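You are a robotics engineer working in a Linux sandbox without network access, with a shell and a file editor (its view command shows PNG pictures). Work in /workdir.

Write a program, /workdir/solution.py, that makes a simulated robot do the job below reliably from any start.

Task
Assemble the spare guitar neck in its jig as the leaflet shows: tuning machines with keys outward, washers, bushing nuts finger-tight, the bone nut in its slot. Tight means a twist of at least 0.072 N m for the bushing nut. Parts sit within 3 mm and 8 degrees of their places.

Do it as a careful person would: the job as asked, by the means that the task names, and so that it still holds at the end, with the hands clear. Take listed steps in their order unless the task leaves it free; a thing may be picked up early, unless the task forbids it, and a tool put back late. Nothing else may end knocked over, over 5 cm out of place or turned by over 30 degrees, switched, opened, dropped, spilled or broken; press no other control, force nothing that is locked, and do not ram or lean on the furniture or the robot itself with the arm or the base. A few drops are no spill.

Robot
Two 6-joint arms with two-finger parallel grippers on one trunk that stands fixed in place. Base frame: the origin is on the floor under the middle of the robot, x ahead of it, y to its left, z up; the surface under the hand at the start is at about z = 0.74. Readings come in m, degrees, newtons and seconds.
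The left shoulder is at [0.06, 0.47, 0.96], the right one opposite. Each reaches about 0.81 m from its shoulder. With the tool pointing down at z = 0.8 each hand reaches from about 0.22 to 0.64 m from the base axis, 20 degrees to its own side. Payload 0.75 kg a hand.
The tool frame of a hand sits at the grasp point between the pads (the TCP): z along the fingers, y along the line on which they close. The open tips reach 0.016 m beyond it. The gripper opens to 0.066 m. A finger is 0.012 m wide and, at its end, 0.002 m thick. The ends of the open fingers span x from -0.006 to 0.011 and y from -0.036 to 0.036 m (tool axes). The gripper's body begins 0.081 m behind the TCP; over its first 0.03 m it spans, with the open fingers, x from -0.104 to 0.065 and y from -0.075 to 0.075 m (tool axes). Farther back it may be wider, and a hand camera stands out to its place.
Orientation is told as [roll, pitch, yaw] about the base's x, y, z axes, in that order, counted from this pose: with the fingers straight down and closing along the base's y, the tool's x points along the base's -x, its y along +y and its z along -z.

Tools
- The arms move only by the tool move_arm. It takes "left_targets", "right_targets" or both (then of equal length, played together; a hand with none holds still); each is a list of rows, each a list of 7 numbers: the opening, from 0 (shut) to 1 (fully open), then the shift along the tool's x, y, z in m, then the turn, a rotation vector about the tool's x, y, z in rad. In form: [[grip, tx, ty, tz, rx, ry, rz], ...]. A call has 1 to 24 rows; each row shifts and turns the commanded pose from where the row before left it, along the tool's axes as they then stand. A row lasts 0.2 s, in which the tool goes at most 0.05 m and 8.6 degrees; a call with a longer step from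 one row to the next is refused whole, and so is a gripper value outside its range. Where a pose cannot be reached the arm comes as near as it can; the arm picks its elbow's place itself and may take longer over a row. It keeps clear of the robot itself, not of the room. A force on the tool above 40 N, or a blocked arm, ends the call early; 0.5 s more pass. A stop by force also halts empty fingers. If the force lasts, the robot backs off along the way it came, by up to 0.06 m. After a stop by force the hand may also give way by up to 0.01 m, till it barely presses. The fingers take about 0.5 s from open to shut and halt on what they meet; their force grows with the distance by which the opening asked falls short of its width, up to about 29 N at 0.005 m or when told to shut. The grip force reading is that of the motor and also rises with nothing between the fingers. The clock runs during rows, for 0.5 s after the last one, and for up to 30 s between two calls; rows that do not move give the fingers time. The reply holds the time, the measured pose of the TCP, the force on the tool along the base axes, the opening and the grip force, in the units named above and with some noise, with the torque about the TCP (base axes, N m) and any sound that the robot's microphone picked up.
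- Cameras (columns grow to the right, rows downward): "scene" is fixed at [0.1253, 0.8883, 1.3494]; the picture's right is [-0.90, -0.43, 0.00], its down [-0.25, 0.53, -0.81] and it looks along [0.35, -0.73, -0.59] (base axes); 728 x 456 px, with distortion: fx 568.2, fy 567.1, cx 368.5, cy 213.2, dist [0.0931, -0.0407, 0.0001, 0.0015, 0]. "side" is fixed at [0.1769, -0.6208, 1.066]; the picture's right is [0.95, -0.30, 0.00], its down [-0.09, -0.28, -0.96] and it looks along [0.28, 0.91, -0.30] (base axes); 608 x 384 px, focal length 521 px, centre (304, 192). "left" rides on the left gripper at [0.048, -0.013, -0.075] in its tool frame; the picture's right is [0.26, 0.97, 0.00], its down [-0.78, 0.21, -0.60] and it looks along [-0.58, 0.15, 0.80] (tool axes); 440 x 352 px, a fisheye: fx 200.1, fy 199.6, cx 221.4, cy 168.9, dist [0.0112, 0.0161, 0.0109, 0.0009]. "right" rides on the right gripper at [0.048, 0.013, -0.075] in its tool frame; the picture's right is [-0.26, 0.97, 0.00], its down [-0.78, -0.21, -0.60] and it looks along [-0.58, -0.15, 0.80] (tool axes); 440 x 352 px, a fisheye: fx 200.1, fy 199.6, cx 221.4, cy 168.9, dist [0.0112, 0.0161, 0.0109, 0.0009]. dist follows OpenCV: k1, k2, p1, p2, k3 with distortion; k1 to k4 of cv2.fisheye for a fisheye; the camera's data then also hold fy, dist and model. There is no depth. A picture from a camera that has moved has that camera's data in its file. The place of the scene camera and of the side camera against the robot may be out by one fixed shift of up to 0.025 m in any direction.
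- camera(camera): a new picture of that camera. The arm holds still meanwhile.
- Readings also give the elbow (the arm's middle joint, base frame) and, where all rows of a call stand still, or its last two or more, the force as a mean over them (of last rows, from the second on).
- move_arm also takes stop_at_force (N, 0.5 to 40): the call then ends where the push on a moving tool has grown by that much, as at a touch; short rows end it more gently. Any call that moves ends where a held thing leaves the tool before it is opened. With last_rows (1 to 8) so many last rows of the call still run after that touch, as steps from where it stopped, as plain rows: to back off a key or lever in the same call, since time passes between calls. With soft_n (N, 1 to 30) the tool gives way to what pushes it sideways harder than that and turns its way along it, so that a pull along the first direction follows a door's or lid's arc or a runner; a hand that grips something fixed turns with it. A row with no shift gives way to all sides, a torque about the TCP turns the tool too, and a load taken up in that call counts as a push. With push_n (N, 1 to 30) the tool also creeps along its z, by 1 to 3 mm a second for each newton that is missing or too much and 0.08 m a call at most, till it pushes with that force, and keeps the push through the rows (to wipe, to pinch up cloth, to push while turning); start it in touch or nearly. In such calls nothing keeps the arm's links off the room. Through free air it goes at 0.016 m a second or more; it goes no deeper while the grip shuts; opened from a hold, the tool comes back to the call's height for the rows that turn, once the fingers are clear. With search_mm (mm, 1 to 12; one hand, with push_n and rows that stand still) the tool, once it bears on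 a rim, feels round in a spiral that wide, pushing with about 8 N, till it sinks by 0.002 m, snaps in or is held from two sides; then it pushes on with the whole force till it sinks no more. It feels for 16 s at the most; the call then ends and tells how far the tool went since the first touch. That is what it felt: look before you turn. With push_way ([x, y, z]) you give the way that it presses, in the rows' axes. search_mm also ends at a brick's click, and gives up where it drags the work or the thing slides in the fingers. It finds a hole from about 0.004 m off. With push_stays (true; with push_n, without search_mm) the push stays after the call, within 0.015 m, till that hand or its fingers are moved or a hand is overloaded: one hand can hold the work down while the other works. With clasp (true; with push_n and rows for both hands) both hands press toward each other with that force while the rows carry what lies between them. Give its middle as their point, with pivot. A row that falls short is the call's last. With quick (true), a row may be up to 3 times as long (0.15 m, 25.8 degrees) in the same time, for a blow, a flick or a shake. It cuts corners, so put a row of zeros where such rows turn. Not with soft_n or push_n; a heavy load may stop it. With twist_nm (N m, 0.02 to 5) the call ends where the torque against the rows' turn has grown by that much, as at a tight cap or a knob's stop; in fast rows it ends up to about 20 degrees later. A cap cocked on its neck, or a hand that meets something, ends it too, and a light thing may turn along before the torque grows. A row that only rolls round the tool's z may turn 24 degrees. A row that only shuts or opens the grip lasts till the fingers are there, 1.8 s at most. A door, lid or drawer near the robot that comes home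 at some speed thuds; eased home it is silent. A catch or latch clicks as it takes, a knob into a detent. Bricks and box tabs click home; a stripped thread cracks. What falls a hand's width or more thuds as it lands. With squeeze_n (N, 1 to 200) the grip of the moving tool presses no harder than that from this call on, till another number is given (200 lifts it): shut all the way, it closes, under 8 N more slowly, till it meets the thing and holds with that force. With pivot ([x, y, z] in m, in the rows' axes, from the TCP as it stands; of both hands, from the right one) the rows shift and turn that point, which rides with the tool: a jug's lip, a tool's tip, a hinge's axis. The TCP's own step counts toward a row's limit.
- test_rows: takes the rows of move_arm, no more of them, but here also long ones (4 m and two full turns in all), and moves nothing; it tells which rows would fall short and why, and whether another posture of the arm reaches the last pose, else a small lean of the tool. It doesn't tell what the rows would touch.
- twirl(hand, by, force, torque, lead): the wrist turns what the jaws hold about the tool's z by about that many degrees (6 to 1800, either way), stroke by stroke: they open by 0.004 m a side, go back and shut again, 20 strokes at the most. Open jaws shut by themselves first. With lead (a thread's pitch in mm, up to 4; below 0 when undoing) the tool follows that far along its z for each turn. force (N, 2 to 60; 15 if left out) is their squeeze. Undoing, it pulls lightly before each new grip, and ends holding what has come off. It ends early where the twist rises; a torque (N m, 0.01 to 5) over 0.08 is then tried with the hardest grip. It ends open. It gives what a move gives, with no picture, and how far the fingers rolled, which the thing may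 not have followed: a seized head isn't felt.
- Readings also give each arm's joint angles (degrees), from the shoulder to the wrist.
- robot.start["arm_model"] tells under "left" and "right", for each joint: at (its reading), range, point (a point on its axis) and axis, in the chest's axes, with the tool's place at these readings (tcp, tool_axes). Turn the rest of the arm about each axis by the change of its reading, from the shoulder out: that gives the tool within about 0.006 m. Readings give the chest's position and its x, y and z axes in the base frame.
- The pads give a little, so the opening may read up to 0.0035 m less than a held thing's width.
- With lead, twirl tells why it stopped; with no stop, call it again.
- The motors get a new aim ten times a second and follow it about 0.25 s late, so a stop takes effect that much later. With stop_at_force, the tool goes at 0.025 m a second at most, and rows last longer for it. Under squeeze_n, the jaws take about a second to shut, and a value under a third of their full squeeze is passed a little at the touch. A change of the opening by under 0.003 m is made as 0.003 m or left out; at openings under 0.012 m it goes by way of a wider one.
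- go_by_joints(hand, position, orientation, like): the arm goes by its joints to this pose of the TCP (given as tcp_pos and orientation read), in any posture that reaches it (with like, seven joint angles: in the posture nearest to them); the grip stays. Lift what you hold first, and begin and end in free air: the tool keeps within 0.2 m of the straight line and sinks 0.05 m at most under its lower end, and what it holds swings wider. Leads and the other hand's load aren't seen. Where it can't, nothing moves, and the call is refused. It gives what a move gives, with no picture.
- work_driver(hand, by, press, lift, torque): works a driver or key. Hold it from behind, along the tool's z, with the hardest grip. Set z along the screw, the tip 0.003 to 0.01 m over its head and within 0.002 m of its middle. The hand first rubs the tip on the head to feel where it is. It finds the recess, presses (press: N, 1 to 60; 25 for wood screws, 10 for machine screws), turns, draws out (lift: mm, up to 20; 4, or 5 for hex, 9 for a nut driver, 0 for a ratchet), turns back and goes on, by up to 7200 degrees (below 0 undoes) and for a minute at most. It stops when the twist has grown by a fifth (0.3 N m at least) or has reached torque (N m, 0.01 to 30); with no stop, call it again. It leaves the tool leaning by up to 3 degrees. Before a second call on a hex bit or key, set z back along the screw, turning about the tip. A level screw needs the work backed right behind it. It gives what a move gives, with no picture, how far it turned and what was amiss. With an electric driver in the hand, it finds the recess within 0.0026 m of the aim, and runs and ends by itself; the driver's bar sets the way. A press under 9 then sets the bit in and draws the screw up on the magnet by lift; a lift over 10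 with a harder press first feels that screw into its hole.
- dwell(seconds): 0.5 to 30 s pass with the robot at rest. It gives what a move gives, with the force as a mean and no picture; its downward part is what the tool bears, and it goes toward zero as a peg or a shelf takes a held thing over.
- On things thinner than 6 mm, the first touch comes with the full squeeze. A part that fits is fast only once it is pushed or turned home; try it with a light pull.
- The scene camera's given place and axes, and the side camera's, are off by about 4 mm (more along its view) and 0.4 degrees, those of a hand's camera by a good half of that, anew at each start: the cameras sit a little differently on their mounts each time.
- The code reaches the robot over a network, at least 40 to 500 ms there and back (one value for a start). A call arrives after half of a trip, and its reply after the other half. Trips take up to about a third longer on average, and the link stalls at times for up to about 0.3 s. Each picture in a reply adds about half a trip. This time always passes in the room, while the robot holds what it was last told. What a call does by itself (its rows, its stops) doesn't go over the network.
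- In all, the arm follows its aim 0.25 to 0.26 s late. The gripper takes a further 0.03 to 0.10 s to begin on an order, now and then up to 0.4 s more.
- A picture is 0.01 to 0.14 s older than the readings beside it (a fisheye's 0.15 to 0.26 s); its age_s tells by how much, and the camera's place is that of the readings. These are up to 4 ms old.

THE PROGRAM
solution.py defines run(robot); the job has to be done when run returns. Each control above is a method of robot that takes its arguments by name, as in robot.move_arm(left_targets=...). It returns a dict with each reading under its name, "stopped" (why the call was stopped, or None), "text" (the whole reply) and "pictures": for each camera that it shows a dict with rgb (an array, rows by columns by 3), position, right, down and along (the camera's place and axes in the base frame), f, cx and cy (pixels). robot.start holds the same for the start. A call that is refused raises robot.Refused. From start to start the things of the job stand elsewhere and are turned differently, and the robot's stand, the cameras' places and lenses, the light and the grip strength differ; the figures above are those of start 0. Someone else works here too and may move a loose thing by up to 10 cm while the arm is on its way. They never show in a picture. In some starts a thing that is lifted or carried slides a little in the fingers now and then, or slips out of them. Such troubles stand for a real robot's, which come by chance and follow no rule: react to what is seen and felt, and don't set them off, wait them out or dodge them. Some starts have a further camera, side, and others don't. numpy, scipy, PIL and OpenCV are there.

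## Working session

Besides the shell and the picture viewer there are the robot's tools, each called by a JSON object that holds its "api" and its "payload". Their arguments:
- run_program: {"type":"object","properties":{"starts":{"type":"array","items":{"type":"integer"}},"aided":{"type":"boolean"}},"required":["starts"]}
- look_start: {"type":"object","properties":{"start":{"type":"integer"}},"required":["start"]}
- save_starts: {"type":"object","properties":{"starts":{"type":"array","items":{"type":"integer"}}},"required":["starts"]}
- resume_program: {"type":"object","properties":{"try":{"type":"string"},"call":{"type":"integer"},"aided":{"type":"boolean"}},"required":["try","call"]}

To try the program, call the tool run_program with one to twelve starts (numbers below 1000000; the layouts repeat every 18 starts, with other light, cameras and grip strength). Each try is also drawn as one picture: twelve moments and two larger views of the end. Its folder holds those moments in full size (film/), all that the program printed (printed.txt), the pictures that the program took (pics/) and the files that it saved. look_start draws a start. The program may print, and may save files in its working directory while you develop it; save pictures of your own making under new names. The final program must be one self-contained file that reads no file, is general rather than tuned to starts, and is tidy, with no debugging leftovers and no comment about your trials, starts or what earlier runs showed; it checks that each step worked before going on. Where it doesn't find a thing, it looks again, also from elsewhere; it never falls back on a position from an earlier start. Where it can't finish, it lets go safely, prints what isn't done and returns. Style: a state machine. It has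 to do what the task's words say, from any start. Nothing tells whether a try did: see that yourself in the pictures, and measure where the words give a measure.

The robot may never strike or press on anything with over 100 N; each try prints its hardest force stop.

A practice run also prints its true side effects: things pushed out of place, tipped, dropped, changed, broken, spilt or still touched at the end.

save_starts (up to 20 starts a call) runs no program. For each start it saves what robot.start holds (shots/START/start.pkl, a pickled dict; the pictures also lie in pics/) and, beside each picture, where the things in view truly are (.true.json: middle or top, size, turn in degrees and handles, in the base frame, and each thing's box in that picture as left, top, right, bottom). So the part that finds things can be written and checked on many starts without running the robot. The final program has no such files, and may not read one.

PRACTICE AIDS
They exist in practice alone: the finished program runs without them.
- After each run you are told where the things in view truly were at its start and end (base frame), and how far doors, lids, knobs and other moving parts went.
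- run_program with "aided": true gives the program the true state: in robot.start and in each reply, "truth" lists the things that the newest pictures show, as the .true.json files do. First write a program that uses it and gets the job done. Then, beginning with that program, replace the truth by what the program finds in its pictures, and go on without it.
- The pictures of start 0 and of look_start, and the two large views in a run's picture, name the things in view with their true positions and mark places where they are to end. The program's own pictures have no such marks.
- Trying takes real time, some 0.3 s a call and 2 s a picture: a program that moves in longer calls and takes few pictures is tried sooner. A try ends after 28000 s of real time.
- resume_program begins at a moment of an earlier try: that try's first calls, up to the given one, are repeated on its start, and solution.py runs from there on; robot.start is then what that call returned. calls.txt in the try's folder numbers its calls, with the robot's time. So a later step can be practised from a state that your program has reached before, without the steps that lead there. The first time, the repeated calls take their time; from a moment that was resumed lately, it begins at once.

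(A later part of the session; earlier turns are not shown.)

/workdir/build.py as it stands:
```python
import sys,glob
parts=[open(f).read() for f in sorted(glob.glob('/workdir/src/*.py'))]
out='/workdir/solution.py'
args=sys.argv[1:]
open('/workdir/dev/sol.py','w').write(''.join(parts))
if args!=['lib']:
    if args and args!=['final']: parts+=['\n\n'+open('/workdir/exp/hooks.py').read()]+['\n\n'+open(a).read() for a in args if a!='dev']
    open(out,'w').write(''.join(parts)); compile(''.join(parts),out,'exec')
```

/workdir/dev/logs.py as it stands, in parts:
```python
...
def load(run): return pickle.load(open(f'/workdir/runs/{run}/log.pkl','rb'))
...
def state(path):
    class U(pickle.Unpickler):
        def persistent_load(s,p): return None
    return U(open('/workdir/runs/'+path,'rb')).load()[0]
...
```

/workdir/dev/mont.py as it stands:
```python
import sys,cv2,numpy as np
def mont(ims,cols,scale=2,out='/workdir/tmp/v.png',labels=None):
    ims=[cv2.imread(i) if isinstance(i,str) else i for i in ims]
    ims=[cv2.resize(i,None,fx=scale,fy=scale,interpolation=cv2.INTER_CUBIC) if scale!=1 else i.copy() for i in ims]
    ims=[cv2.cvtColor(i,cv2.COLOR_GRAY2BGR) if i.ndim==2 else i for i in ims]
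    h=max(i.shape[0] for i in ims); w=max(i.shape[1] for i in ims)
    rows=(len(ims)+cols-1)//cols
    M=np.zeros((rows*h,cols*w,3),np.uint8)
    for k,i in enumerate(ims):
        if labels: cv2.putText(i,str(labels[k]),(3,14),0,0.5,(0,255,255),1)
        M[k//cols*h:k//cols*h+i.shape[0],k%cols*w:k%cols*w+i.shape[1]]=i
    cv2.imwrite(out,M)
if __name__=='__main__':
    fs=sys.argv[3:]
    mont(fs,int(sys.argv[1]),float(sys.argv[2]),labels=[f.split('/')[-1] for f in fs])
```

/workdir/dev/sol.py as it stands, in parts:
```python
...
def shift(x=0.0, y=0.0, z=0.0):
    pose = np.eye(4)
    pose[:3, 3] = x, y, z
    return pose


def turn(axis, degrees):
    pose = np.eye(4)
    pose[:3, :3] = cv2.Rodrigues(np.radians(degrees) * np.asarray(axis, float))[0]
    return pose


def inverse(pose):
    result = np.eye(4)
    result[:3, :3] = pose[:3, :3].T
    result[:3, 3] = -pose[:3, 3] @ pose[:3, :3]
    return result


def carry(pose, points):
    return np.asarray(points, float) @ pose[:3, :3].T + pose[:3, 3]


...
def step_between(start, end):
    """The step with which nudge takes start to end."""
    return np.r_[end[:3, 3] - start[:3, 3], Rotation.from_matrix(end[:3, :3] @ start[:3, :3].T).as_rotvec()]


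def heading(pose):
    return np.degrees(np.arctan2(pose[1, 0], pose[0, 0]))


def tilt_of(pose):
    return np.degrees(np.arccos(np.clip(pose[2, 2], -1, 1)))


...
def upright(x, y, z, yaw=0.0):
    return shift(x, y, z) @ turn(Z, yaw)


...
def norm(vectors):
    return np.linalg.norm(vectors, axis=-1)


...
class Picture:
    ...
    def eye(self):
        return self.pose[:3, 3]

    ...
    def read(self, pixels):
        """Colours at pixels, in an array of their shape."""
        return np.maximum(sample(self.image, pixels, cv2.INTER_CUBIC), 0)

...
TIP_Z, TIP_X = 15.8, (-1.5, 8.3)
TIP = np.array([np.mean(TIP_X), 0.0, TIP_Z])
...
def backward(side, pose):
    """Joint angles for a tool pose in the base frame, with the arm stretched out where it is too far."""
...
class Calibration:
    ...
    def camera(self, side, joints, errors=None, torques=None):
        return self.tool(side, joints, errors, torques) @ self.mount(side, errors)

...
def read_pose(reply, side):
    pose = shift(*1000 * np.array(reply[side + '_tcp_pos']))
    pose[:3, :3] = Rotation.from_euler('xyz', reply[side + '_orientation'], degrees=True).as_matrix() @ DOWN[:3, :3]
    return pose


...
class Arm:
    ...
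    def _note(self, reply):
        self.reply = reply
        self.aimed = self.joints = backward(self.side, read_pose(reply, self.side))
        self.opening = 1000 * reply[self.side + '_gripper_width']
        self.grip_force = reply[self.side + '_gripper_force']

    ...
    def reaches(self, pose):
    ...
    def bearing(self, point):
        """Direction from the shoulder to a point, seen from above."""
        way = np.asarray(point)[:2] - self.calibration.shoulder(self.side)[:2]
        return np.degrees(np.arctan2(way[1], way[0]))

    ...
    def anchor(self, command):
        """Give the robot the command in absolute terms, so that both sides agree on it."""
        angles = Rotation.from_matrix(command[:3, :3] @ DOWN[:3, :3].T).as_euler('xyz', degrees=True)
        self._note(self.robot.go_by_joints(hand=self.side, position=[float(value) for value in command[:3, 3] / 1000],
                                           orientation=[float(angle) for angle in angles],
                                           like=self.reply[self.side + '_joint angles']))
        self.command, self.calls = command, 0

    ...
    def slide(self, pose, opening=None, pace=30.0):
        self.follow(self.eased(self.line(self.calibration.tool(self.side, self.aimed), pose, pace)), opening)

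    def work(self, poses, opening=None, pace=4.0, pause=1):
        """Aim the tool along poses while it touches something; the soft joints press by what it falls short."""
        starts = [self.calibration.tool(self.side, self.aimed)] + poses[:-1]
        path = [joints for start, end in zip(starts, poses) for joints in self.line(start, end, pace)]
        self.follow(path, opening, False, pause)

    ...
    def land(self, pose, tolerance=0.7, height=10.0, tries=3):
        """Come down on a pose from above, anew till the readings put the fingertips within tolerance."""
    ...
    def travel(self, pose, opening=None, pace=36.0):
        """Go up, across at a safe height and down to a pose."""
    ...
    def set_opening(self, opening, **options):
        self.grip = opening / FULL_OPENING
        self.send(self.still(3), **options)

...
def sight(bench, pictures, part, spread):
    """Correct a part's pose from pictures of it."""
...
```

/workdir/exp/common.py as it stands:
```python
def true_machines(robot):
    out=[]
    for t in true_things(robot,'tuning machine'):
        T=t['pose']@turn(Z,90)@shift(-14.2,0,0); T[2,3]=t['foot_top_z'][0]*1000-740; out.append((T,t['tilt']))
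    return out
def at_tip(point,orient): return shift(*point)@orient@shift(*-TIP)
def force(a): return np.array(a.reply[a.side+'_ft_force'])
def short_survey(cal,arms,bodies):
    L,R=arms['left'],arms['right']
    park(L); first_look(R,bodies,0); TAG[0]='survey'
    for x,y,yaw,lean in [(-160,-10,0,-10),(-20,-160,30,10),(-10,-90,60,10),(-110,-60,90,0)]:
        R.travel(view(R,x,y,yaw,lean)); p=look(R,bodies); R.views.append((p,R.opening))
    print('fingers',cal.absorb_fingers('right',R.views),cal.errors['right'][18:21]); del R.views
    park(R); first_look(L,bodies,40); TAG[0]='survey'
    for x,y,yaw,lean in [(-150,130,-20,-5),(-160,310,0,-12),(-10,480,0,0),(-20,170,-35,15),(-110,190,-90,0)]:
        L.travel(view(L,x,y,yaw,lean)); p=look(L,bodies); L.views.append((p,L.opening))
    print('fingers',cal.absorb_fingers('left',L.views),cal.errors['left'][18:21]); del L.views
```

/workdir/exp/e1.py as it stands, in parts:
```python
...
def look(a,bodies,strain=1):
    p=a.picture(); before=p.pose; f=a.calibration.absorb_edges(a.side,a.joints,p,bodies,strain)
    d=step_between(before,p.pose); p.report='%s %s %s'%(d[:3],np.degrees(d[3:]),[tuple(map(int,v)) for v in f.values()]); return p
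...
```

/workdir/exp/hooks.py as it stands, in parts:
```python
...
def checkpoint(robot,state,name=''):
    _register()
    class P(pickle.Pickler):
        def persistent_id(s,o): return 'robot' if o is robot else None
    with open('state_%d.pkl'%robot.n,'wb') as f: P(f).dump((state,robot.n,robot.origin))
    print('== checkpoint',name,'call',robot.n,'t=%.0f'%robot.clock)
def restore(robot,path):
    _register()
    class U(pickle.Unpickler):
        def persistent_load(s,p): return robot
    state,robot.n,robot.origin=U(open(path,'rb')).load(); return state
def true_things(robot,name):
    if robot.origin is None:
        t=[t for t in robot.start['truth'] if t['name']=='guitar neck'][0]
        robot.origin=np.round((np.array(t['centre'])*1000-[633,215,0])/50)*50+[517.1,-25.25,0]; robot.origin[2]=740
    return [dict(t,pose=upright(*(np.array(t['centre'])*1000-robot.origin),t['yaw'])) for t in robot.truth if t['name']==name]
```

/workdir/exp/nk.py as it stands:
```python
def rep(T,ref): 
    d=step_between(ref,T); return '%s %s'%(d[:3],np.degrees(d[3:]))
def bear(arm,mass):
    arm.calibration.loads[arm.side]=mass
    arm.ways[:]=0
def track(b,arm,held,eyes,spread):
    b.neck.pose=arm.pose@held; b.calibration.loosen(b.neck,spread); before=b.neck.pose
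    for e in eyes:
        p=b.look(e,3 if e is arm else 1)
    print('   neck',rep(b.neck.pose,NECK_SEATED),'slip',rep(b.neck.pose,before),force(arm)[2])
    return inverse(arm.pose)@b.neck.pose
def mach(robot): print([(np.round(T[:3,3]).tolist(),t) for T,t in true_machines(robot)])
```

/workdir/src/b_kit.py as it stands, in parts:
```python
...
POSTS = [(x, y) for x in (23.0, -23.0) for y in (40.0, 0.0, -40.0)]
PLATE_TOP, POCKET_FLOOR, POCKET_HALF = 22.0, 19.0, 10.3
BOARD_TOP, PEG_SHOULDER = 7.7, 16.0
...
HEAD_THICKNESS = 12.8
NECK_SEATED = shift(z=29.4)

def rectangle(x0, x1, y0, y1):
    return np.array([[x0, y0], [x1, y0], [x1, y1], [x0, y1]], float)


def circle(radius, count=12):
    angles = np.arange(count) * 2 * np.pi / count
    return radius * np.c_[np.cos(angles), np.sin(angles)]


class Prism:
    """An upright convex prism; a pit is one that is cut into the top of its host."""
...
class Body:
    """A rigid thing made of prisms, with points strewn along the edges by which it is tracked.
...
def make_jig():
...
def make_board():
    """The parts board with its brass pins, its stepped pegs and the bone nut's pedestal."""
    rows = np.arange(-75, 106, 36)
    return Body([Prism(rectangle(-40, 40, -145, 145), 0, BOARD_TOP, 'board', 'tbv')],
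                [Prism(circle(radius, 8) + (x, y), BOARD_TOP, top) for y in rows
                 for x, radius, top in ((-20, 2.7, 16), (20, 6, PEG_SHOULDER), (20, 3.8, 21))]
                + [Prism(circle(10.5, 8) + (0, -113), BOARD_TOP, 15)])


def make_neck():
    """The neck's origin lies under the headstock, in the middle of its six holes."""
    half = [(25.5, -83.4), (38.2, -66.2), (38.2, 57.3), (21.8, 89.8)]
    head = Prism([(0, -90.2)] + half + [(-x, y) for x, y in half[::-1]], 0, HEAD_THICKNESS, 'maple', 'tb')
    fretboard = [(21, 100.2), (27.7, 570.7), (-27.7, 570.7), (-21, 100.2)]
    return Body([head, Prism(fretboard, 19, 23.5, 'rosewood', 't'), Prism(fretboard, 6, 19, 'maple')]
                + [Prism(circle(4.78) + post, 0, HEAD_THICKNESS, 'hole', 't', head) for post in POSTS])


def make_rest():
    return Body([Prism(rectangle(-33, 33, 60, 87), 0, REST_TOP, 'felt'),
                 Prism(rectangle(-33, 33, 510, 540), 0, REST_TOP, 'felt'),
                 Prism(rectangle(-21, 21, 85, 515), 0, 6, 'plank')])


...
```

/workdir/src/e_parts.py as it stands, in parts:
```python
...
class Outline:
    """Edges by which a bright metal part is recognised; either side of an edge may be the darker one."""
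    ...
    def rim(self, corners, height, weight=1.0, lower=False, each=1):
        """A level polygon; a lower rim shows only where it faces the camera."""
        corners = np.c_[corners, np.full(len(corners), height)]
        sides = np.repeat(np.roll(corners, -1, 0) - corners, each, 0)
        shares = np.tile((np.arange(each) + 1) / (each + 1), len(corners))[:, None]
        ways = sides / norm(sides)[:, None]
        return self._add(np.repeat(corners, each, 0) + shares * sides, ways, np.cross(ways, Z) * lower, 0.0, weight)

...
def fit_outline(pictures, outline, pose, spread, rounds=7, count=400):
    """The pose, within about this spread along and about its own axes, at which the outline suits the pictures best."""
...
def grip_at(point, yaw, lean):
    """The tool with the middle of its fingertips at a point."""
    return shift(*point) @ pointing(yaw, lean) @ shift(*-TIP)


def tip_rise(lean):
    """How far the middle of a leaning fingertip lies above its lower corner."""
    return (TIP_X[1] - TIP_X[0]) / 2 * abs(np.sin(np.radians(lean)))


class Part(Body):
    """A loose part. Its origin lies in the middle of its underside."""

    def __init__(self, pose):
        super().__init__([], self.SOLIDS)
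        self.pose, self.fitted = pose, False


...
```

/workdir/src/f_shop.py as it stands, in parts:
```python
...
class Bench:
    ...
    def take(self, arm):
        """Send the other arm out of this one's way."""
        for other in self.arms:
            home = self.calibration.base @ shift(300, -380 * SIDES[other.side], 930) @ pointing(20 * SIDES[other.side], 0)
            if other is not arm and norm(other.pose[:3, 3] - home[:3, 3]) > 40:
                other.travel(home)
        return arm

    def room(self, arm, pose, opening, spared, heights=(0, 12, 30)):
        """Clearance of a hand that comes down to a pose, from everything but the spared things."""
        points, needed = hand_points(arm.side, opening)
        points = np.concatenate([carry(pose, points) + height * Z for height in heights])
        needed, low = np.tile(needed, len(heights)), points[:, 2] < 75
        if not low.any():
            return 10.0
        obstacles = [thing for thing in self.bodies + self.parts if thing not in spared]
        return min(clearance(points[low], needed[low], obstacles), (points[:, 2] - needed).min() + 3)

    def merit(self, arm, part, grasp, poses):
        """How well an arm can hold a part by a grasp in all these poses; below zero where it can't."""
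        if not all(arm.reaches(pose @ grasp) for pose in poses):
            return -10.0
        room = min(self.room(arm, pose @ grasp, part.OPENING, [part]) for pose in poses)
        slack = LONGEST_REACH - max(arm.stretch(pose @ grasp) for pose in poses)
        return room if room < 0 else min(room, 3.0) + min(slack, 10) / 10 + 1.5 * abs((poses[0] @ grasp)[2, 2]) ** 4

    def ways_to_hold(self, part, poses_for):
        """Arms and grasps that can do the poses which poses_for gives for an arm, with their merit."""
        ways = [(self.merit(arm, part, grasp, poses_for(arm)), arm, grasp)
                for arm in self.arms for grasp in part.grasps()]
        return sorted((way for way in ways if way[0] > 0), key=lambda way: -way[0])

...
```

View /workdir/tmp/v.png

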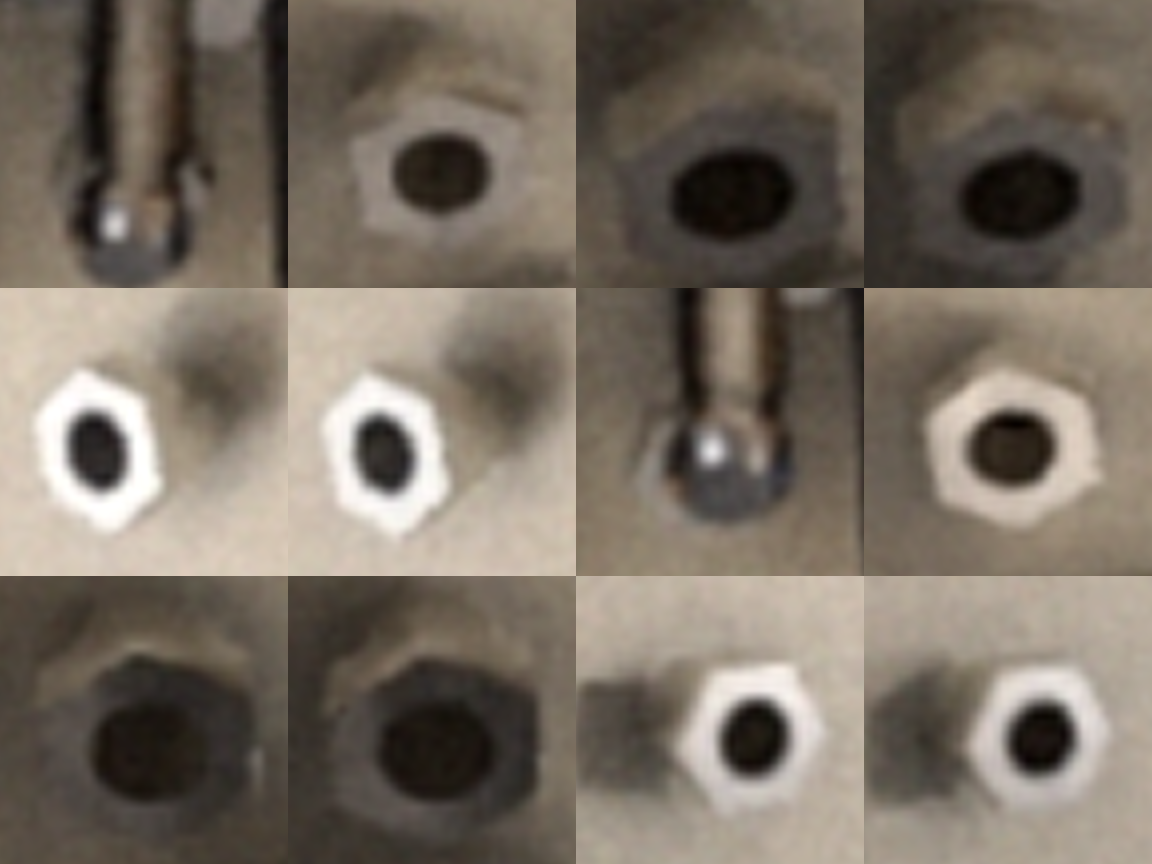

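```bash
cd /workdir; python3 - <<'E'
s=open('src/b_kit.py').read()
s=s.replace("PLATE_TOP, POCKET_FLOOR, POCKET_HALF = 22.0, 19.0, 10.3","PLATE_TOP, POCKET_FLOOR, POCKET_HALF = 22.0, 19.4, 10.3")
s=s.replace("NECK_SEATED = shift(z=29.4)","NECK_SEATED = shift(z=31.0)\nSLOT, SLOT_FLOOR, LIP_TOP, FRETBOARD_TOP = (95.0, 100.3), 18.0, 21.2, 23.5")
s=s.replace("""    half = [(25.5, -83.4), (38.2, -66.2), (38.2, 57.3), (21.8, 89.8)]
""","""    half = [(25.5, -83.4), (38.2, -66.2), (38.8, -15), (37.3, 57.8), (21.8, 89.8)]
""")
s=s.replace("""    fretboard = [(21, 100.2), (27.7, 570.7), (-27.7, 570.7), (-21, 100.2)]
    return Body([head, Prism(fretboard, 19, 23.5, 'rosewood', 't'), Prism(fretboard, 6, 19, 'maple')]
                + [Prism(circle(4.78) + post, 0, HEAD_THICKNESS, 'hole', 't', head) for post in POSTS])""",
"""    fretboard = [(21, SLOT[1]), (27.7, 570.7), (-27.7, 570.7), (-21, SLOT[1])]
    shaft = [(21, 89.8)] + fretboard[1:3] + [(-21, 89.8)]
    return Body([head, Prism(fretboard, SLOT_FLOOR, FRETBOARD_TOP, 'rosewood', 't'), Prism(shaft, 6, SLOT_FLOOR, 'maple'),
                 Prism(rectangle(-21, 21, 91.5, SLOT[0]), SLOT_FLOOR, LIP_TOP, 'rosewood')])""")
s=s.replace("""+ [Prism(circle(10.5, 8) + (0, -113), BOARD_TOP, 15)])""","""+ [Prism(rectangle(-9, 9, -118, -108), BOARD_TOP, 15)])""")
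s=s.replace("((-20, 2.7, 16), (20, 6, PEG_SHOULDER), (20, 3.8, 21))","((-20, 2.3, 16), (20, 5.5, PEG_SHOULDER), (20, 3.3, 21))")
open('src/b_kit.py','w').write(s)

s=open('src/e_parts.py').read()
s=s.replace('''class Part(Body):
    """A loose part. Its origin lies in the middle of its underside."""
''','''def corner_grip(height, rise, lean):
    """The tool with its fingertips' lower corner at a height, and their edge at most rise higher on the part's axis."""
    half, angle = (TIP_X[1] - TIP_X[0]) / 2, np.radians(lean)
    ahead = max(half * np.cos(angle) - rise / max(abs(np.tan(angle)), 1e-6), 0.0)
    return grip_at((np.sign(lean) * ahead, 0, height + tip_rise(lean)), 0, lean)


class Part(Body):
    """A loose part. Its origin lies in the middle of its underside; TURNS about z leave it as it was."""

    TURNS = (0,)
''')
s+='''

class Washer(Part):
    NAME, WIDTH, OPENING, THICKNESS, TURNS = 'washer', 16.0, 23.0, 1.8, range(0, 360, 15)
    SOLIDS = [Prism(circle(8.2), 0, THICKNESS)]
    OUTLINE = Outline().rim(circle(7.9, 24), THICKNESS).rim(circle(4.6, 16), THICKNESS)

    def grasps(self):
        return [corner_grip(0.0, 0.6, lean) for lean in range(-28, 29, 4)]


class Nut(Part):
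    """A bushing nut, standing on its stem; two flats of its head face along y."""

    NAME, WIDTH, OPENING, HEIGHT, STEM, TURNS = 'bushing nut', 11.0, 19.0, 12.0, 7.0, range(0, 360, 60)
    SOLIDS = [Prism(circle(6.5, 6), 0, HEIGHT)]
    OUTLINE = (Outline().rim(circle(6.35, 6), HEIGHT, each=4).rim(circle(3.1, 14), HEIGHT)
               .rim(circle(6.35, 6), STEM, 0.3, lower=True, each=4))

    def grasps(self):
        return [corner_grip(self.STEM + 0.6, 1.0, lean) for lean in range(0, 33, 4)]


class Bone(Part):
    """The bone nut; it is longest along x."""

    NAME, WIDTH, OPENING, HEIGHT = 'bone nut', 42.0, 52.0, 9.3
    SOLIDS = [Prism(rectangle(-21, 21, -2.5, 2.5), 0, HEIGHT)]
    OUTLINE = (Outline().rim(rectangle(-21, 21, -2.5, 2.5), HEIGHT, each=8)
               .rim(rectangle(-21, 21, -2.5, 2.5), 0, 0.5, lower=True, each=8))

    def grasps(self):
        return [turn(Z, yaw) @ corner_grip(2.5, 1.0, lean) for yaw in (90, -90) for lean in range(-36, 37, 4)]
'''
open('src/e_parts.py','w').write(s)

s=open('src/f_shop.py').read()
s=s.replace('''    def ways_to_hold(self''','''    def best_turn(self, arm, part, grasp, pose, stages=lambda pose: [pose]):
        """Of the poses that are alike for a part, the best for a grasp, with its merit."""
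        poses = [pose @ turn(Z, angle) for angle in part.TURNS]
        return max(((self.merit(arm, part, grasp, stages(pose)), pose) for pose in poses), key=lambda entry: entry[0])

    def ways_to_hold(self''')
open('src/f_shop.py','w').write(s)
E
cat > exp/w1.py <<'E'
def refresh(b):
    for old,new in zip(b.bodies,[make_jig(),make_board(),make_neck(),make_rest()]):
        pose=old.pose; old.__dict__.update(new.__dict__); old.pose=pose
def true_washers(robot):
    out=[]
    for t in true_things(robot,'washer'):
        T=t['pose'].copy(); T[2,3]=(7.7 if T[2,3]<10 else 16 if T[2,3]<20 else T[2,3]-.9); out.append((T,t['tilt']))
    return out
def experiment(robot):
    b=restore(robot,'/workdir/runs/023_start0/state_244.pkl'); cal=b.calibration; refresh(b)
    robot.truth=robot.start['truth']; W=[Washer(T) for T,_ in true_washers(robot)]; b.parts+=W
    for post in POSTS:
        TAG[0]='washer%d_%d'%post
        seat=b.neck.pose@shift(*post,HEAD_THICKNESS); plans=[]
        for arm in b.arms:
            for g in W[0].grasps():
                m,end=b.best_turn(arm,W[0],g,seat,lambda T:[T,shift(z=20)@T])
                if m>0:
                    for w in W:
                        if not w.fitted:
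                            m2,start=b.best_turn(arm,w,g,w.pose); plans.append((min(m,m2),arm,g,w,start,end))
        m,arm,g,w,start,end=max(plans,key=lambda p:p[0]); w.pose=start
        print(post,arm.side,round(m,1),'lean',round(180-tilt_of(g))*int(np.sign(g[0,2])),start[:3,3],round(heading(start)),round(heading(end)))
        b.take(arm).travel(shift(z=40)@w.pose@g,w.OPENING)
        w.pose=sight(b,[b.look(arm)],w,(1.5,1.5,0,0,0,0))
        arm.slide(shift(z=14)@w.pose@g)
        w.pose=sight(b,[b.look(arm)],w,(.7,.7,0,0,0,0))
        miss=arm.land(shift(z=1.5)@w.pose@g,.7)
        arm.work([shift(z=-3 if w.pose[2,3]<12 else -1)@w.pose@g],pace=2)
        arm.set_opening(0); held=inverse(arm.pose)@w.pose
        print('   picked',miss,(inverse(w.pose)@arm.pose@inverse(g))[:3,3],arm.opening)
        arm.work([shift(z=8)@arm.pose]); arm.slide(shift(z=12)@arm.pose)
        p=b.look(arm); w.pose=arm.pose@held; w.pose=sight(b,[p],w,(1,.3,.3,0,3,0)); held=inverse(arm.pose)@w.pose
        print('   tilt',np.degrees(step_between(inverse(g),held)[3:]))
        arm.travel(shift(z=26)@end@inverse(held))
        p=b.look(arm); w.pose=arm.pose@held; w.pose=sight(b,[p],w,(.5,.3,.3,0,2,0)); held=inverse(arm.pose)@w.pose
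        end[:3,3]=carry(b.neck.pose,(*post,HEAD_THICKNESS))
        tool=end@g; tool[:3,3]+=end[:3,3]-(tool@held)[:3,3]
        low=min(carry(tool,[(x,0,TIP_Z) for x in TIP_X])[:,2]); tool=shift(z=max(end[2,3]-low,0))@tool
        miss=arm.land(shift(z=1.5)@tool,.5,12)
        arm.work([shift(z=-1.5)@tool],pace=2); at=(arm.pose@held)[:3,3]-end[:3,3]
        arm.set_opening(w.OPENING); arm.work([shift(z=6)@arm.pose]); arm.slide(shift(z=22)@arm.pose)
        w.pose=end; w.fitted=True; p=b.look(arm); pose,score=fit_outline([p],w.OUTLINE,end,(1,1,0,0,0,0))
        t=min(true_washers(robot),key=lambda t:norm(t[0][:3,3]-end[:3,3]))
        print('   placed',miss,at,'seen',pose[:2,3]-end[:2,3],round(score,2),'true',t[0][:3,3],t[1])
    checkpoint(robot,b,'washers'); print(b.neck.pose[:3,3])
E
python3 build.py exp/e1.py exp/common.py exp/nk.py exp/w1.py
```

```text
(no output)
```

{"api": "resume_program", "payload": {"try": "023_start0", "call": 244, "aided": true}}

```text
start 0: the program ran to its end; ended at 506 s after 0 calls; force stops 0; side effects: none; picture: runs/025_start0/film.png
truly, at the start (base frame, m): guitar neck middle [0.633, 0.215, 0.775], turned -90.0 degrees; tuning machine middle [0.39, 0.483, 0.76], turned 97.0 degrees; washer middle [0.383, 0.117, 0.749], turned -96.0 degrees; tuning machine middle [0.358, 0.346, 0.76], turned -98.0 degrees; washer middle [0.375, 0.076, 0.749], turned -71.0 degrees; tuning machine middle [0.436, 0.217, 0.76], turned 27.0 degrees; washer middle [0.403, 0.043, 0.757], turned -90.0 degrees; tuning machine middle [0.403, 0.398, 0.76], turned -80.0 degrees; washer middle [0.403, 0.007, 0.757], turned -90.0 degrees; tuning machine middle [0.433, 0.559, 0.76], turned -110.0 degrees; washer middle [0.363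, -0.029, 0.749], turned -91.0 degrees; tuning machine middle [0.347, 0.27, 0.76], turned -62.0 degrees; washer middle [0.403, -0.065, 0.757], turned -90.0 degrees; bone nut middle [0.383, -0.103, 0.76], turned -90.0 degrees; bushing nut middle [0.364, 0.44, 0.746], turned 124.0 degrees; bushing nut middle [0.604, 0.255, 0.746], turned -33.0 degrees
truly, at the end (base frame, m): guitar neck middle [0.518, 0.215, 0.783], turned -90.0 degrees; tuning machine middle [0.48, -0.065, 0.78], turned 90.0 degrees; washer middle [0.383, 0.117, 0.749], turned -96.0 degrees; tuning machine middle [0.554, -0.065, 0.78], turned -90.0 degrees; washer middle [0.375, 0.076, 0.749], turned -71.0 degrees; tuning machine middle [0.554, 0.015, 0.78], turned -90.0 degrees; washer middle [0.403, 0.043, 0.757], turned -90.0 degrees; tuning machine middle [0.48, 0.015, 0.78], turned 89.0 degrees; washer middle [0.403, 0.007, 0.757], turned -90.0 degrees; tuning machine middle [0.48, -0.025, 0.78], turned 89.0 degrees; washer middle [0.363, -0.029, 0.749], turned -91.0 degrees; tuning machine middle [0.554, -0.025, 0.78], turned -90.0 degrees; washer middle [0.403, -0.065, 0.757], turned -90.0 degrees; bone nut middle [0.383, -0.103, 0.76], turned -90.0 degrees; bushing nut middle [0.364, 0.44, 0.746], turned 124.0 degrees; bushing nut middle [0.604, 0.255, 0.746], turned -33.0 degrees
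CRASH ValueError('max() iterable argument is empty') [('run', 1451), ('experiment', 1573)]
```

```bash
cd /workdir; sed -i "s|robot.truth=robot.start\['truth'\];|robot.truth=pickle.load(open('/workdir/runs/018_start0/log.pkl','rb'))[0]['reply']['truth'];|" exp/w1.py
sed -i "s|t=min(true_washers(robot),key|t=min(true_washers(robot)+[(np.eye(4),0)],key|" exp/w1.py
python3 build.py exp/e1.py exp/common.py exp/nk.py exp/w1.py
```

```text
(no output)
```

{"api": "resume_program", "payload": {"try": "023_start0", "call": 244, "aided": true}}

```text
start 0: the program ran to its end; ended at 506 s after 0 calls; force stops 0; side effects: none; picture: runs/026_start0/film.png
truly, at the start (base frame, m): guitar neck middle [0.633, 0.215, 0.775], turned -90.0 degrees; tuning machine middle [0.39, 0.483, 0.76], turned 97.0 degrees; washer middle [0.383, 0.117, 0.749], turned -96.0 degrees; tuning machine middle [0.358, 0.346, 0.76], turned -98.0 degrees; washer middle [0.375, 0.076, 0.749], turned -71.0 degrees; tuning machine middle [0.436, 0.217, 0.76], turned 27.0 degrees; washer middle [0.403, 0.043, 0.757], turned -90.0 degrees; tuning machine middle [0.403, 0.398, 0.76], turned -80.0 degrees; washer middle [0.403, 0.007, 0.757], turned -90.0 degrees; tuning machine middle [0.433, 0.559, 0.76], turned -110.0 degrees; washer middle [0.363, -0.029, 0.749], turned -91.0 degrees; tuning machine middle [0.347, 0.27, 0.76], turned -62.0 degrees; washer middle [0.403, -0.065, 0.757], turned -90.0 degrees; bone nut middle [0.383, -0.103, 0.76], turned -90.0 degrees; bushing nut middle [0.364, 0.44, 0.746], turned 124.0 degrees; bushing nut middle [0.604, 0.255, 0.746], turned -33.0 degrees
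truly, at the end (base frame, m): guitar neck middle [0.518, 0.215, 0.783], turned -90.0 degrees; tuning machine middle [0.48, -0.065, 0.78], turned 90.0 degrees; washer middle [0.383, 0.117, 0.749], turned -96.0 degrees; tuning machine middle [0.554, -0.065, 0.78], turned -90.0 degrees; washer middle [0.375, 0.076, 0.749], turned -71.0 degrees; tuning machine middle [0.554, 0.015, 0.78], turned -90.0 degrees; washer middle [0.403, 0.043, 0.757], turned -90.0 degrees; tuning machine middle [0.48, 0.015, 0.78], turned 89.0 degrees; washer middle [0.403, 0.007, 0.757], turned -90.0 degrees; tuning machine middle [0.48, -0.025, 0.78], turned 89.0 degrees; washer middle [0.363, -0.029, 0.749], turned -91.0 degrees; tuning machine middle [0.554, -0.025, 0.78], turned -90.0 degrees; washer middle [0.403, -0.065, 0.757], turned -90.0 degrees; bone nut middle [0.383, -0.103, 0.76], turned -90.0 degrees; bushing nut middle [0.364, 0.44, 0.746], turned 124.0 degrees; bushing nut middle [0.604, 0.255, 0.746], turned -33.0 degrees
CRASH ValueError('max() iterable argument is empty') [('run', 1451), ('experiment', 1573)]
```

```bash
cd /workdir; python3 - <<'E'
s=open('src/f_shop.py').read()
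s=s.replace("heights=(0, 12, 30)):","heights=(3, 12, 30)):")
s=s.replace("(points[:, 2] - needed).min() + 3)","(points[:, 2] - needed).min())")
open('src/f_shop.py','w').write(s)
E
python3 build.py exp/e1.py exp/common.py exp/nk.py exp/w1.py
cat > tmp/a.py <<'E'
import sys,time; sys.path.insert(0,'dev')
from logs import *
b=state('023_start0/state_244.pkl')
for old,new in zip(b.bodies,[make_jig(),make_board(),make_neck(),make_rest()]):
    pose=old.pose; old.__dict__.update(new.__dict__); old.pose=pose
w=Washer(shift(-142,101,7.7))
t=time.time()
for post in POSTS:
  for arm in b.arms:
    print(post,arm.side,[round(float(b.best_turn(arm,w,g,b.neck.pose@shift(*post,12.8),lambda T:[T,shift(z=20)@T])[0]),1) for g in w.grasps()])
for arm in b.arms: print([round(float(b.best_turn(arm,w,g,w.pose)[0]),1) for g in w.grasps()])
print(time.time()-t)
E
python3 tmp/a.py
```

```text
(23.0, 40.0) left [4.9, 5.0, 4.8, -10.0, -10.0, -10.0, -10.0, -10.0, -10.0, -10.0, -10.0, -10.0, 4.3, 5.0, 4.9]
(23.0, 40.0) right [4.9, -10.0, -10.0, -10.0, -10.0, -10.0, -10.0, -10.0, -10.0, -10.0, -10.0, -10.0, -10.0, -10.0, 4.6]
(23.0, 0.0) left [4.3, -10.0, -10.0, -10.0, -10.0, -10.0, -10.0, -10.0, -10.0, -10.0, -10.0, -10.0, -10.0, -10.0, 4.1]
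(23.0, 0.0) right [4.9, 5.0, 5.2, -10.0, -10.0, -10.0, -10.0, -10.0, -10.0, -10.0, -10.0, -10.0, 4.9, 5.0, 4.9]
(23.0, -40.0) left [-10.0, -10.0, -10.0, -10.0, -10.0, -10.0, -10.0, -10.0, -10.0, -10.0, -10.0, -10.0, -10.0, -10.0, -10.0]
(23.0, -40.0) right [4.9, 5.0, 5.2, 5.3, 5.2, -10.0, -10.0, -10.0, -10.0, -10.0, 4.8, 5.3, 5.2, 5.0, 4.9]
(-23.0, 40.0) left [4.9, 5.0, 5.2, 5.3, 5.4, -10.0, -10.0, -10.0, -10.0, -10.0, 4.9, 5.3, 5.2, 5.0, 4.9]
(-23.0, 40.0) right [4.9, 5.0, 5.2, -10.0, -10.0, -10.0, -10.0, -10.0, -10.0, -10.0, -10.0, -10.0, 5.2, 5.0, 4.9]
(-23.0, 0.0) left [4.9, 5.0, 4.9, -10.0, -10.0, -10.0, -10.0, -10.0, -10.0, -10.0, -10.0, -10.0, 4.6, 5.0, 4.9]
(-23.0, 0.0) right [4.9, 5.0, 5.2, 5.3, 5.4, 4.7, -10.0, -10.0, -10.0, -10.0, 5.4, 5.3, 5.2, 5.0, 4.9]
(-23.0, -40.0) left [4.0, -10.0, -10.0, -10.0, -10.0, -10.0, -10.0, -10.0, -10.0, -10.0, -10.0, -10.0, -10.0, -10.0, 4.1]
(-23.0, -40.0) right [4.9, 5.0, 5.2, 5.3, 5.4, 5.4, 5.5, 4.8, 5.5, 5.4, 5.4, 5.3, 5.2, 5.0, 4.9]
[4.9, 5.0, 5.2, 5.3, 5.4, 5.4, 5.5, 5.5, 5.5, 5.4, 5.4, 5.3, 5.2, 5.0, 4.9]
[4.9, 5.0, 5.2, 5.0, 3.2, -10.0, -10.0, -10.0, -10.0, -10.0, -0.2, 4.3, 5.2, 5.0, 4.9]
2.3397817611694336
```

{"api": "resume_program", "payload": {"try": "023_start0", "call": 244, "aided": true}}

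```text
start 0: the program ran to its end; ended at 697 s after 99 calls; force stops 0; side effects: none; picture: runs/027_start0/film.png
truly, at the start (base frame, m): guitar neck middle [0.633, 0.215, 0.775], turned -90.0 degrees; tuning machine middle [0.39, 0.483, 0.76], turned 97.0 degrees; washer middle [0.383, 0.117, 0.749], turned -96.0 degrees; tuning machine middle [0.358, 0.346, 0.76], turned -98.0 degrees; washer middle [0.375, 0.076, 0.749], turned -71.0 degrees; tuning machine middle [0.436, 0.217, 0.76], turned 27.0 degrees; washer middle [0.403, 0.043, 0.757], turned -90.0 degrees; tuning machine middle [0.403, 0.398, 0.76], turned -80.0 degrees; washer middle [0.403, 0.007, 0.757], turned -90.0 degrees; tuning machine middle [0.433, 0.559, 0.76], turned -110.0 degrees; washer middle [0.363, -0.029, 0.749], turned -91.0 degrees; tuning machine middle [0.347, 0.27, 0.76], turned -62.0 degrees; washer middle [0.403, -0.065, 0.757], turned -90.0 degrees; bone nut middle [0.383, -0.103, 0.76], turned -90.0 degrees; bushing nut middle [0.364, 0.44, 0.746], turned 124.0 degrees; bushing nut middle [0.604, 0.255, 0.746], turned -33.0 degrees
truly, at the end (base frame, m): guitar neck middle [0.518, 0.215, 0.783], turned -90.0 degrees; tuning machine middle [0.48, -0.065, 0.78], turned 90.0 degrees; washer middle [0.545, 0.013, 0.793], turned -110.0 degrees; tuning machine middle [0.554, -0.065, 0.78], turned -90.0 degrees; washer middle [0.375, 0.073, 0.749], turned -69.0 degrees; tuning machine middle [0.554, 0.015, 0.78], turned -90.0 degrees; washer middle [0.541, -0.024, 0.786], turned -151.0 degrees; tuning machine middle [0.48, 0.015, 0.78], turned 89.0 degrees; washer middle [0.541, -0.064, 0.786], turned 177.0 degrees; tuning machine middle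 [0.48, -0.025, 0.78], turned 89.0 degrees; washer middle [0.363, -0.029, 0.749], turned -91.0 degrees; tuning machine middle [0.554, -0.025, 0.78], turned -90.0 degrees; washer middle [0.403, -0.065, 0.757], turned -90.0 degrees; bone nut middle [0.383, -0.103, 0.76], turned -90.0 degrees; bushing nut middle [0.364, 0.44, 0.746], turned 124.0 degrees; bushing nut middle [0.604, 0.255, 0.746], turned -33.0 degrees
(23.0, 40.0) left 5.0 lean -24 [-134.1   142.25    7.7 ] 159 165
   sight [ 0.41 -1.07 -0.  ] 0.0 1.45
   sight [-0.51  0.16 -0.  ] 0.0 1.82
   picked [ 0.27 -0.45  0.36] [-4.77 -0.65  0.88] 14.3
   sight [ 2.26 -0.33  0.07] 0.0 2.02
   tilt [ 0.31 -3.63  0.45]
   sight [-0.09  0.17  0.06] 0.0 1.58
   placed [ 3.4  -1.06 10.5 ] [ 3.96 -1.86  8.65] seen [ 0.74 -0.83] 0.25 true [27.9  38.25 52.1 ] 78
(23.0, 0.0) right 5.2 lean -20 [-114.1    68.25   16.  ] -90 -150
   sight [-0.26  0.5  -0.  ] 0.0 1.34
   sight [-0.13 -0.44 -0.  ] 0.0 1.39
   picked [0.83 0.08 0.43] [ 1.73 -0.56 -3.2 ] 13.799999999999999
   sight [-0.6  -0.54 -0.02] -0.0 1.22
   tilt [-0.15  0.18  0.05]
   sight [-0.14  0.1  -0.18] 0.0 1.72
   placed [-0.13  0.16 -0.52] [0.82 1.38 3.95] seen [1.24 1.18] 1.35 true [23.9   1.25 45.1 ] 0
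(23.0, -40.0) right 5.3 lean -16 [-114.1    32.25   16.  ] -90 180
   sight [-0.37  0.64 -0.  ] 0.0 1.11
   sight [-0.31 -0.64 -0.  ] 0.0 1.28
   picked [ 0.14 -0.21  0.76] [ 2.23 -0.29 -2.95] 14.3
   sight [-0.23 -0.97  0.3 ] -0.0 1.04
   tilt [-0.24  1.8   0.08]
   sight [-0.12  0.11 -0.17] 0.0 1.37
   placed [-1.52 -0.3  -0.83] [0.79 1.34 3.7 ] seen [0.78 1.04] 1.09 true [ 23.9  -38.75  45.1 ] 0
(-23.0, 40.0) left 5.4 lean -12 [-142.1   101.25    7.7 ] -26 150
   sight [-1.01  0.13 -0.  ] 0.0 0.67
   sight [ 0.04 -0.55 -0.  ] 0.0 0.6
   picked [0.27 0.41 0.38] [3.26 0.22 1.66] 0.0
   sight [-1.05  0.71  0.26] 0.0 0.11
CRASH Trouble('a washer is not where it was') [('run', 1451), ('experiment', 1584), ('sight', 1213)]
```

```bash
cd /workdir; cat > tmp/a.py <<'E'
import sys; sys.path.insert(0,'dev')
from logs import *
log=load('027_start0'); prev={}
for e in log:
    if e['kind'] in('move_arm','go_by_joints') and 'side' in e and (e['tag'] in('washer-23_40',) or e['n']<258 or 272<e['n']<290):
        s=e['side']; lag=e['joints']-backward(s,e['command'])
        print(e['n'],e['kind'][:2],s[0],carry(e['pose'],TIP),'lag',np.degrees(lag),'mv',np.degrees(e['joints']-prev.get(s,e['joints'])),e['ways'].astype(int)); prev[s]=e['joints']
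E
python3 tmp/a.py
```

```text
245 mo r [-226.92 -346.09  175.31] lag [ 0.43  0.51  0.36  0.01 -0.14 -0.23] mv [0. 0. 0. 0. 0. 0.] [-1 -1  1 -1 -1  1]
246 mo l [-130.78  141.75   49.83] lag [ 0.37  0.45  0.27  0.35 -0.24 -0.19] mv [0. 0. 0. 0. 0. 0.] [-1  1  1  1 -1 -1]
248 mo l [-130.43  140.26   23.75] lag [ 0.43  0.56  0.86 -0.27 -0.04  0.38] mv [-0.    3.95 -0.43  3.37 -2.88 -4.02] [-1  1 -1  1 -1 -1]
250 go l [-130.62  139.51   22.48] lag [-0.3   1.83 -0.32 -0.47  0.59 -0.01] mv [ 0.5  -0.2   1.07 -0.01 -2.54  1.39] [ 1 -1  1  1 -1  1]
251 go l [-132.06  140.15   12.43] lag [ 0.29  0.31  0.98 -0.44 -0.15  0.43] mv [-0.7   1.72 -0.85  2.45  1.13 -4.11] [-1  1 -1  1  1 -1]
252 go l [-131.33  139.7    21.88] lag [-0.36  1.8  -0.24 -0.2   0.5  -0.1 ] mv [ 0.65 -1.71  1.01 -2.24 -1.29  3.93] [ 1 -1  1 -1 -1  1]
253 go l [-131.2   140.95   12.14] lag [ 0.23  0.34  0.91  0.15  0.19 -0.06] mv [-0.7   1.83 -1.13  2.94  1.66 -4.44] [-1  1 -1  1  1 -1]
254 go l [-131.24  140.34   21.47] lag [-0.35  1.81 -0.28 -0.33  0.67 -0.16] mv [ 0.75 -1.79  1.14 -3.03 -1.59  4.38] [ 1 -1  1 -1 -1  1]
255 go l [-131.01  139.77   11.55] lag [ 0.22  0.43  0.85  0.31 -0.01 -0.15] mv [-0.75  1.94 -1.21  3.11  1.27 -4.37] [-1  1 -1  1  1 -1]
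256 mo l [-130.91  137.64   10.57] lag [-0.38 -0.02  0.86 -0.24  0.13 -0.01] mv [-0.01  0.22 -0.05  0.26 -0.67 -0.74] [ 1  1 -1  1 -1 -1]
257 mo l [-126.61  139.15   10.61] lag [ 0.04  0.14  0.68  0.77  0.01 -0.55] mv [ 0.42  0.16 -0.18  1.   -0.12 -0.54] [ 1  1 -1  1 -1 -1]
275 mo l [-228.64  417.01  173.6 ] lag [-0.28  0.62  0.1   0.1   0.02  0.42] mv [  34.    -49.06   24.84  -37.67   41.8  -113.25] [ 1 -1  1 -1  1 -1]
277 mo r [-114.63   69.77   56.24] lag [ 0.16  0.47  0.68  0.15 -0.06 -0.04] mv [ 28.14  66.77 -74.02  15.16  -6.92 131.35] [-1  1  1  1 -1 -1]
279 mo r [-113.34   70.72   30.67] lag [-0.32  0.81  0.5  -0.29  0.51  0.53] mv [ 0.16  2.86 -0.58 -0.44 -2.14 -0.33] [ 1  1 -1  1 -1 -1]
281 go r [-115.13   70.85   28.48] lag [-0.34  0.47  1.33  0.39 -0.27 -0.82] mv [ 0.45  0.33 -0.42 -1.24  0.38  2.52] [ 1  1 -1 -1  1  1]
282 go r [-113.99   71.95   19.61] lag [ 0.35  0.76 -0.26 -0.33  0.41  0.38] mv [-0.44  0.78  0.6   1.87 -1.9  -3.04] [-1  1  1  1 -1 -1]
283 go r [-114.76   70.97   28.59] lag [-0.31  2.63  0.37  0.09  0.66 -0.26] mv [ 0.48 -0.34 -1.62 -2.23  2.92  3.68] [ 1 -1 -1 -1  1  1]
284 go r [-113.83   71.75   20.31] lag [ 0.38  0.68 -0.23 -0.52  0.43  0.86] mv [-0.46  0.18  1.8   2.11 -3.03 -3.22] [-1  1  1  1 -1 -1]
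285 go r [-114.85   70.94   29.28] lag [-0.27  2.17  1.4   0.11 -0.38 -0.43] mv [ 0.49 -0.77 -0.65 -2.02  1.85  3.  ] [ 1 -1 -1 -1  1  1]
286 go r [-113.66   71.35   19.6 ] lag [ 0.32  0.73 -0.3  -0.48  0.47  0.8 ] mv [-0.57  0.84  0.65  2.15 -1.84 -3.16] [-1  1  1  1 -1 -1]
287 mo r [-115.27   69.65   14.67] lag [-0.37  0.67  0.26 -0.21  0.27  0.27] mv [-0.05  0.16  0.67  0.37 -0.51 -0.72] [ 1  1  1  1 -1 -1]
288 mo r [-115.05   69.54   14.47] lag [-0.37  0.65  0.34 -0.29  0.15  0.32] mv [ 0.01 -0.02  0.07 -0.08 -0.12  0.05] [ 1  1  1  1 -1 -1]
289 mo r [-117.6    67.9    19.68] lag [-0.3   2.56  0.37  0.11  0.57 -0.28] mv [ 0.07 -0.62  0.03 -0.17  1.34  0.3 ] [ 1 -1  1 -1  1  1]
332 mo r [-227.44 -346.87  173.55] lag [-0.02  0.86  0.09  0.08  0.15 -0.24] mv [ -28.83  -69.59   73.4   -14.93   10.09 -130.43] [-1 -1  1  1 -1  1]
333 mo l [-145.83  100.98   45.98] lag [ 0.16  0.8  -0.29  0.05  0.4  -0.43] mv [-30.61  65.61 -70.67  -4.8   16.35 -23.27] [-1  1  1 -1 -1  1]
335 mo l [-144.8   103.29   20.25] lag [-0.21  0.79 -0.12  0.01  0.31 -0.39] mv [ 0.24  2.12  1.14 -0.03 -3.34  0.23] [ 1  1  1 -1 -1  1]
337 go l [-144.96  101.11   20.46] lag [ 0.28  2.27 -0.22 -0.01  0.41  0.19] mv [-0.52 -0.93  1.52  0.83 -2.07 -2.17] [-1 -1  1  1 -1 -1]
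338 go l [-144.57  102.1    10.6 ] lag [-0.31  0.34  1.27  0.25 -0.45 -0.42] mv [ 0.35  1.71 -1.16 -0.6   0.38  2.23] [ 1  1 -1 -1  1  1]
339 mo l [-144.17  101.34    9.02] lag [-0.16  0.16  1.01 -0.09  0.51  0.03] mv [ 0.14  0.38 -0.4  -0.4   0.07  0.44] [ 1  1 -1 -1 -1  1]
340 mo l [-141.81  100.47   10.37] lag [-0.04  0.21  0.57 -0.04  0.59  0.  ] mv [ 0.12  0.05 -0.43  0.04  0.07 -0.02] [ 1  1 -1 -1 -1  1]
341 mo l [-141.76  100.35   18.25] lag [-0.05  2.27  0.49 -0.01 -0.2   0.  ] mv [-0.01 -0.79 -0.08  0.04  0.88 -0.  ] [ 1 -1 -1 -1  1  1]
342 mo l [-140.38   99.66   31.79] lag [-0.04  2.04  1.02  0.14 -0.42  0.05] mv [ 0.01 -1.38 -0.15  0.14  1.13  0.05] [ 1 -1 -1 -1  1  1]
```

```bash
cd /workdir
python3 - <<'E'
s=open('/workdir/exp/w1.py').read()
s=s[:s.index('def experiment')]+'''
def reattach(b,robot,n):
    robot.n=n; robot.origin=np.array([517.1,-25.25,740])
    for a in b.arms:
        a._note(robot.start); a.grip=min(a.opening/66,1); a.anchor(read_pose(robot.start,a.side)); a.ways[:]=0
def torque(a): return np.array(a.reply[a.side+'_wrist_torque'])
'''
open('/workdir/exp/wk.py','w').write(s)
E
cat > exp/u1.py <<'E'
def experiment(robot):
    b=restore(robot,'/workdir/runs/023_start0/state_244.pkl'); cal=b.calibration; refresh(b); reattach(b,robot,331)
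    nut=Nut(upright(-72,20,0,3)); b.parts.append(nut); post=(23,-40); arm=b.right
    TAG[0]='nut'
    g=corner_grip(7.6,1.,20)
    m,start=b.best_turn(arm,nut,g,nut.pose); print('pick',m,heading(start)); nut.pose=start
    b.take(arm).travel(shift(z=40)@nut.pose@g,nut.OPENING)
    nut.pose=sight(b,[b.look(arm)],nut,(1.5,1.5,0,0,0,20))
    m,nut.pose=b.best_turn(arm,nut,g,nut.pose); print('pick',m,heading(nut.pose))
    arm.slide(shift(z=14)@nut.pose@g)
    nut.pose=sight(b,[b.look(arm)],nut,(.7,.7,0,0,0,4))
    miss=arm.land(nut.pose@g,.7)
    arm.set_opening(0); held=inverse(arm.pose)@nut.pose
    print('   picked',miss,(inverse(nut.pose)@arm.pose@inverse(g))[:3,3],arm.opening)
    arm.slide(shift(z=15)@arm.pose)
    p=b.look(arm); nut.pose=arm.pose@held; nut.pose=sight(b,[p],nut,(.7,.7,.3,0,2,3)); held=inverse(arm.pose)@nut.pose
    print('   held',step_between(np.eye(4),g@held))
    centre=arm.bearing(post)
    def seat(z,yaw): return upright(*carry(b.neck.pose,(*post,HEAD_THICKNESS+z)),centre+yaw)
    print([arm.reaches(seat(z,a)@g) for z in(-5,25) for a in(-30,30)])
    arm.travel(shift(z=6)@seat(20,30)@inverse(held))
    p=b.look(arm); nut.pose=arm.pose@held; nut.pose=sight(b,[p],nut,(.4,.4,.3,0,1,2)); held=inverse(arm.pose)@nut.pose
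    print('miss',arm.land(seat(19.5,30)@inverse(held),.5))
    checkpoint(robot,(b,nut,held),'hover')
    for z in(15,10,5,0,-4,-8,-11):
        arm.work([seat(z,30)@inverse(held)],pace=2); T=inverse(seat(0,30))@arm.pose@held
        print(z,T[:3,3],round(tilt_of(T),1),force(arm),arm.reply['text'][-80:] if 'sound' in arm.reply['text'] else '')
    b.look(arm); robot.camera(camera='side')
    checkpoint(robot,(b,nut,held),'down')
E
python3 build.py exp/e1.py exp/common.py exp/wk.py exp/u1.py
```

```text
(no output)
```

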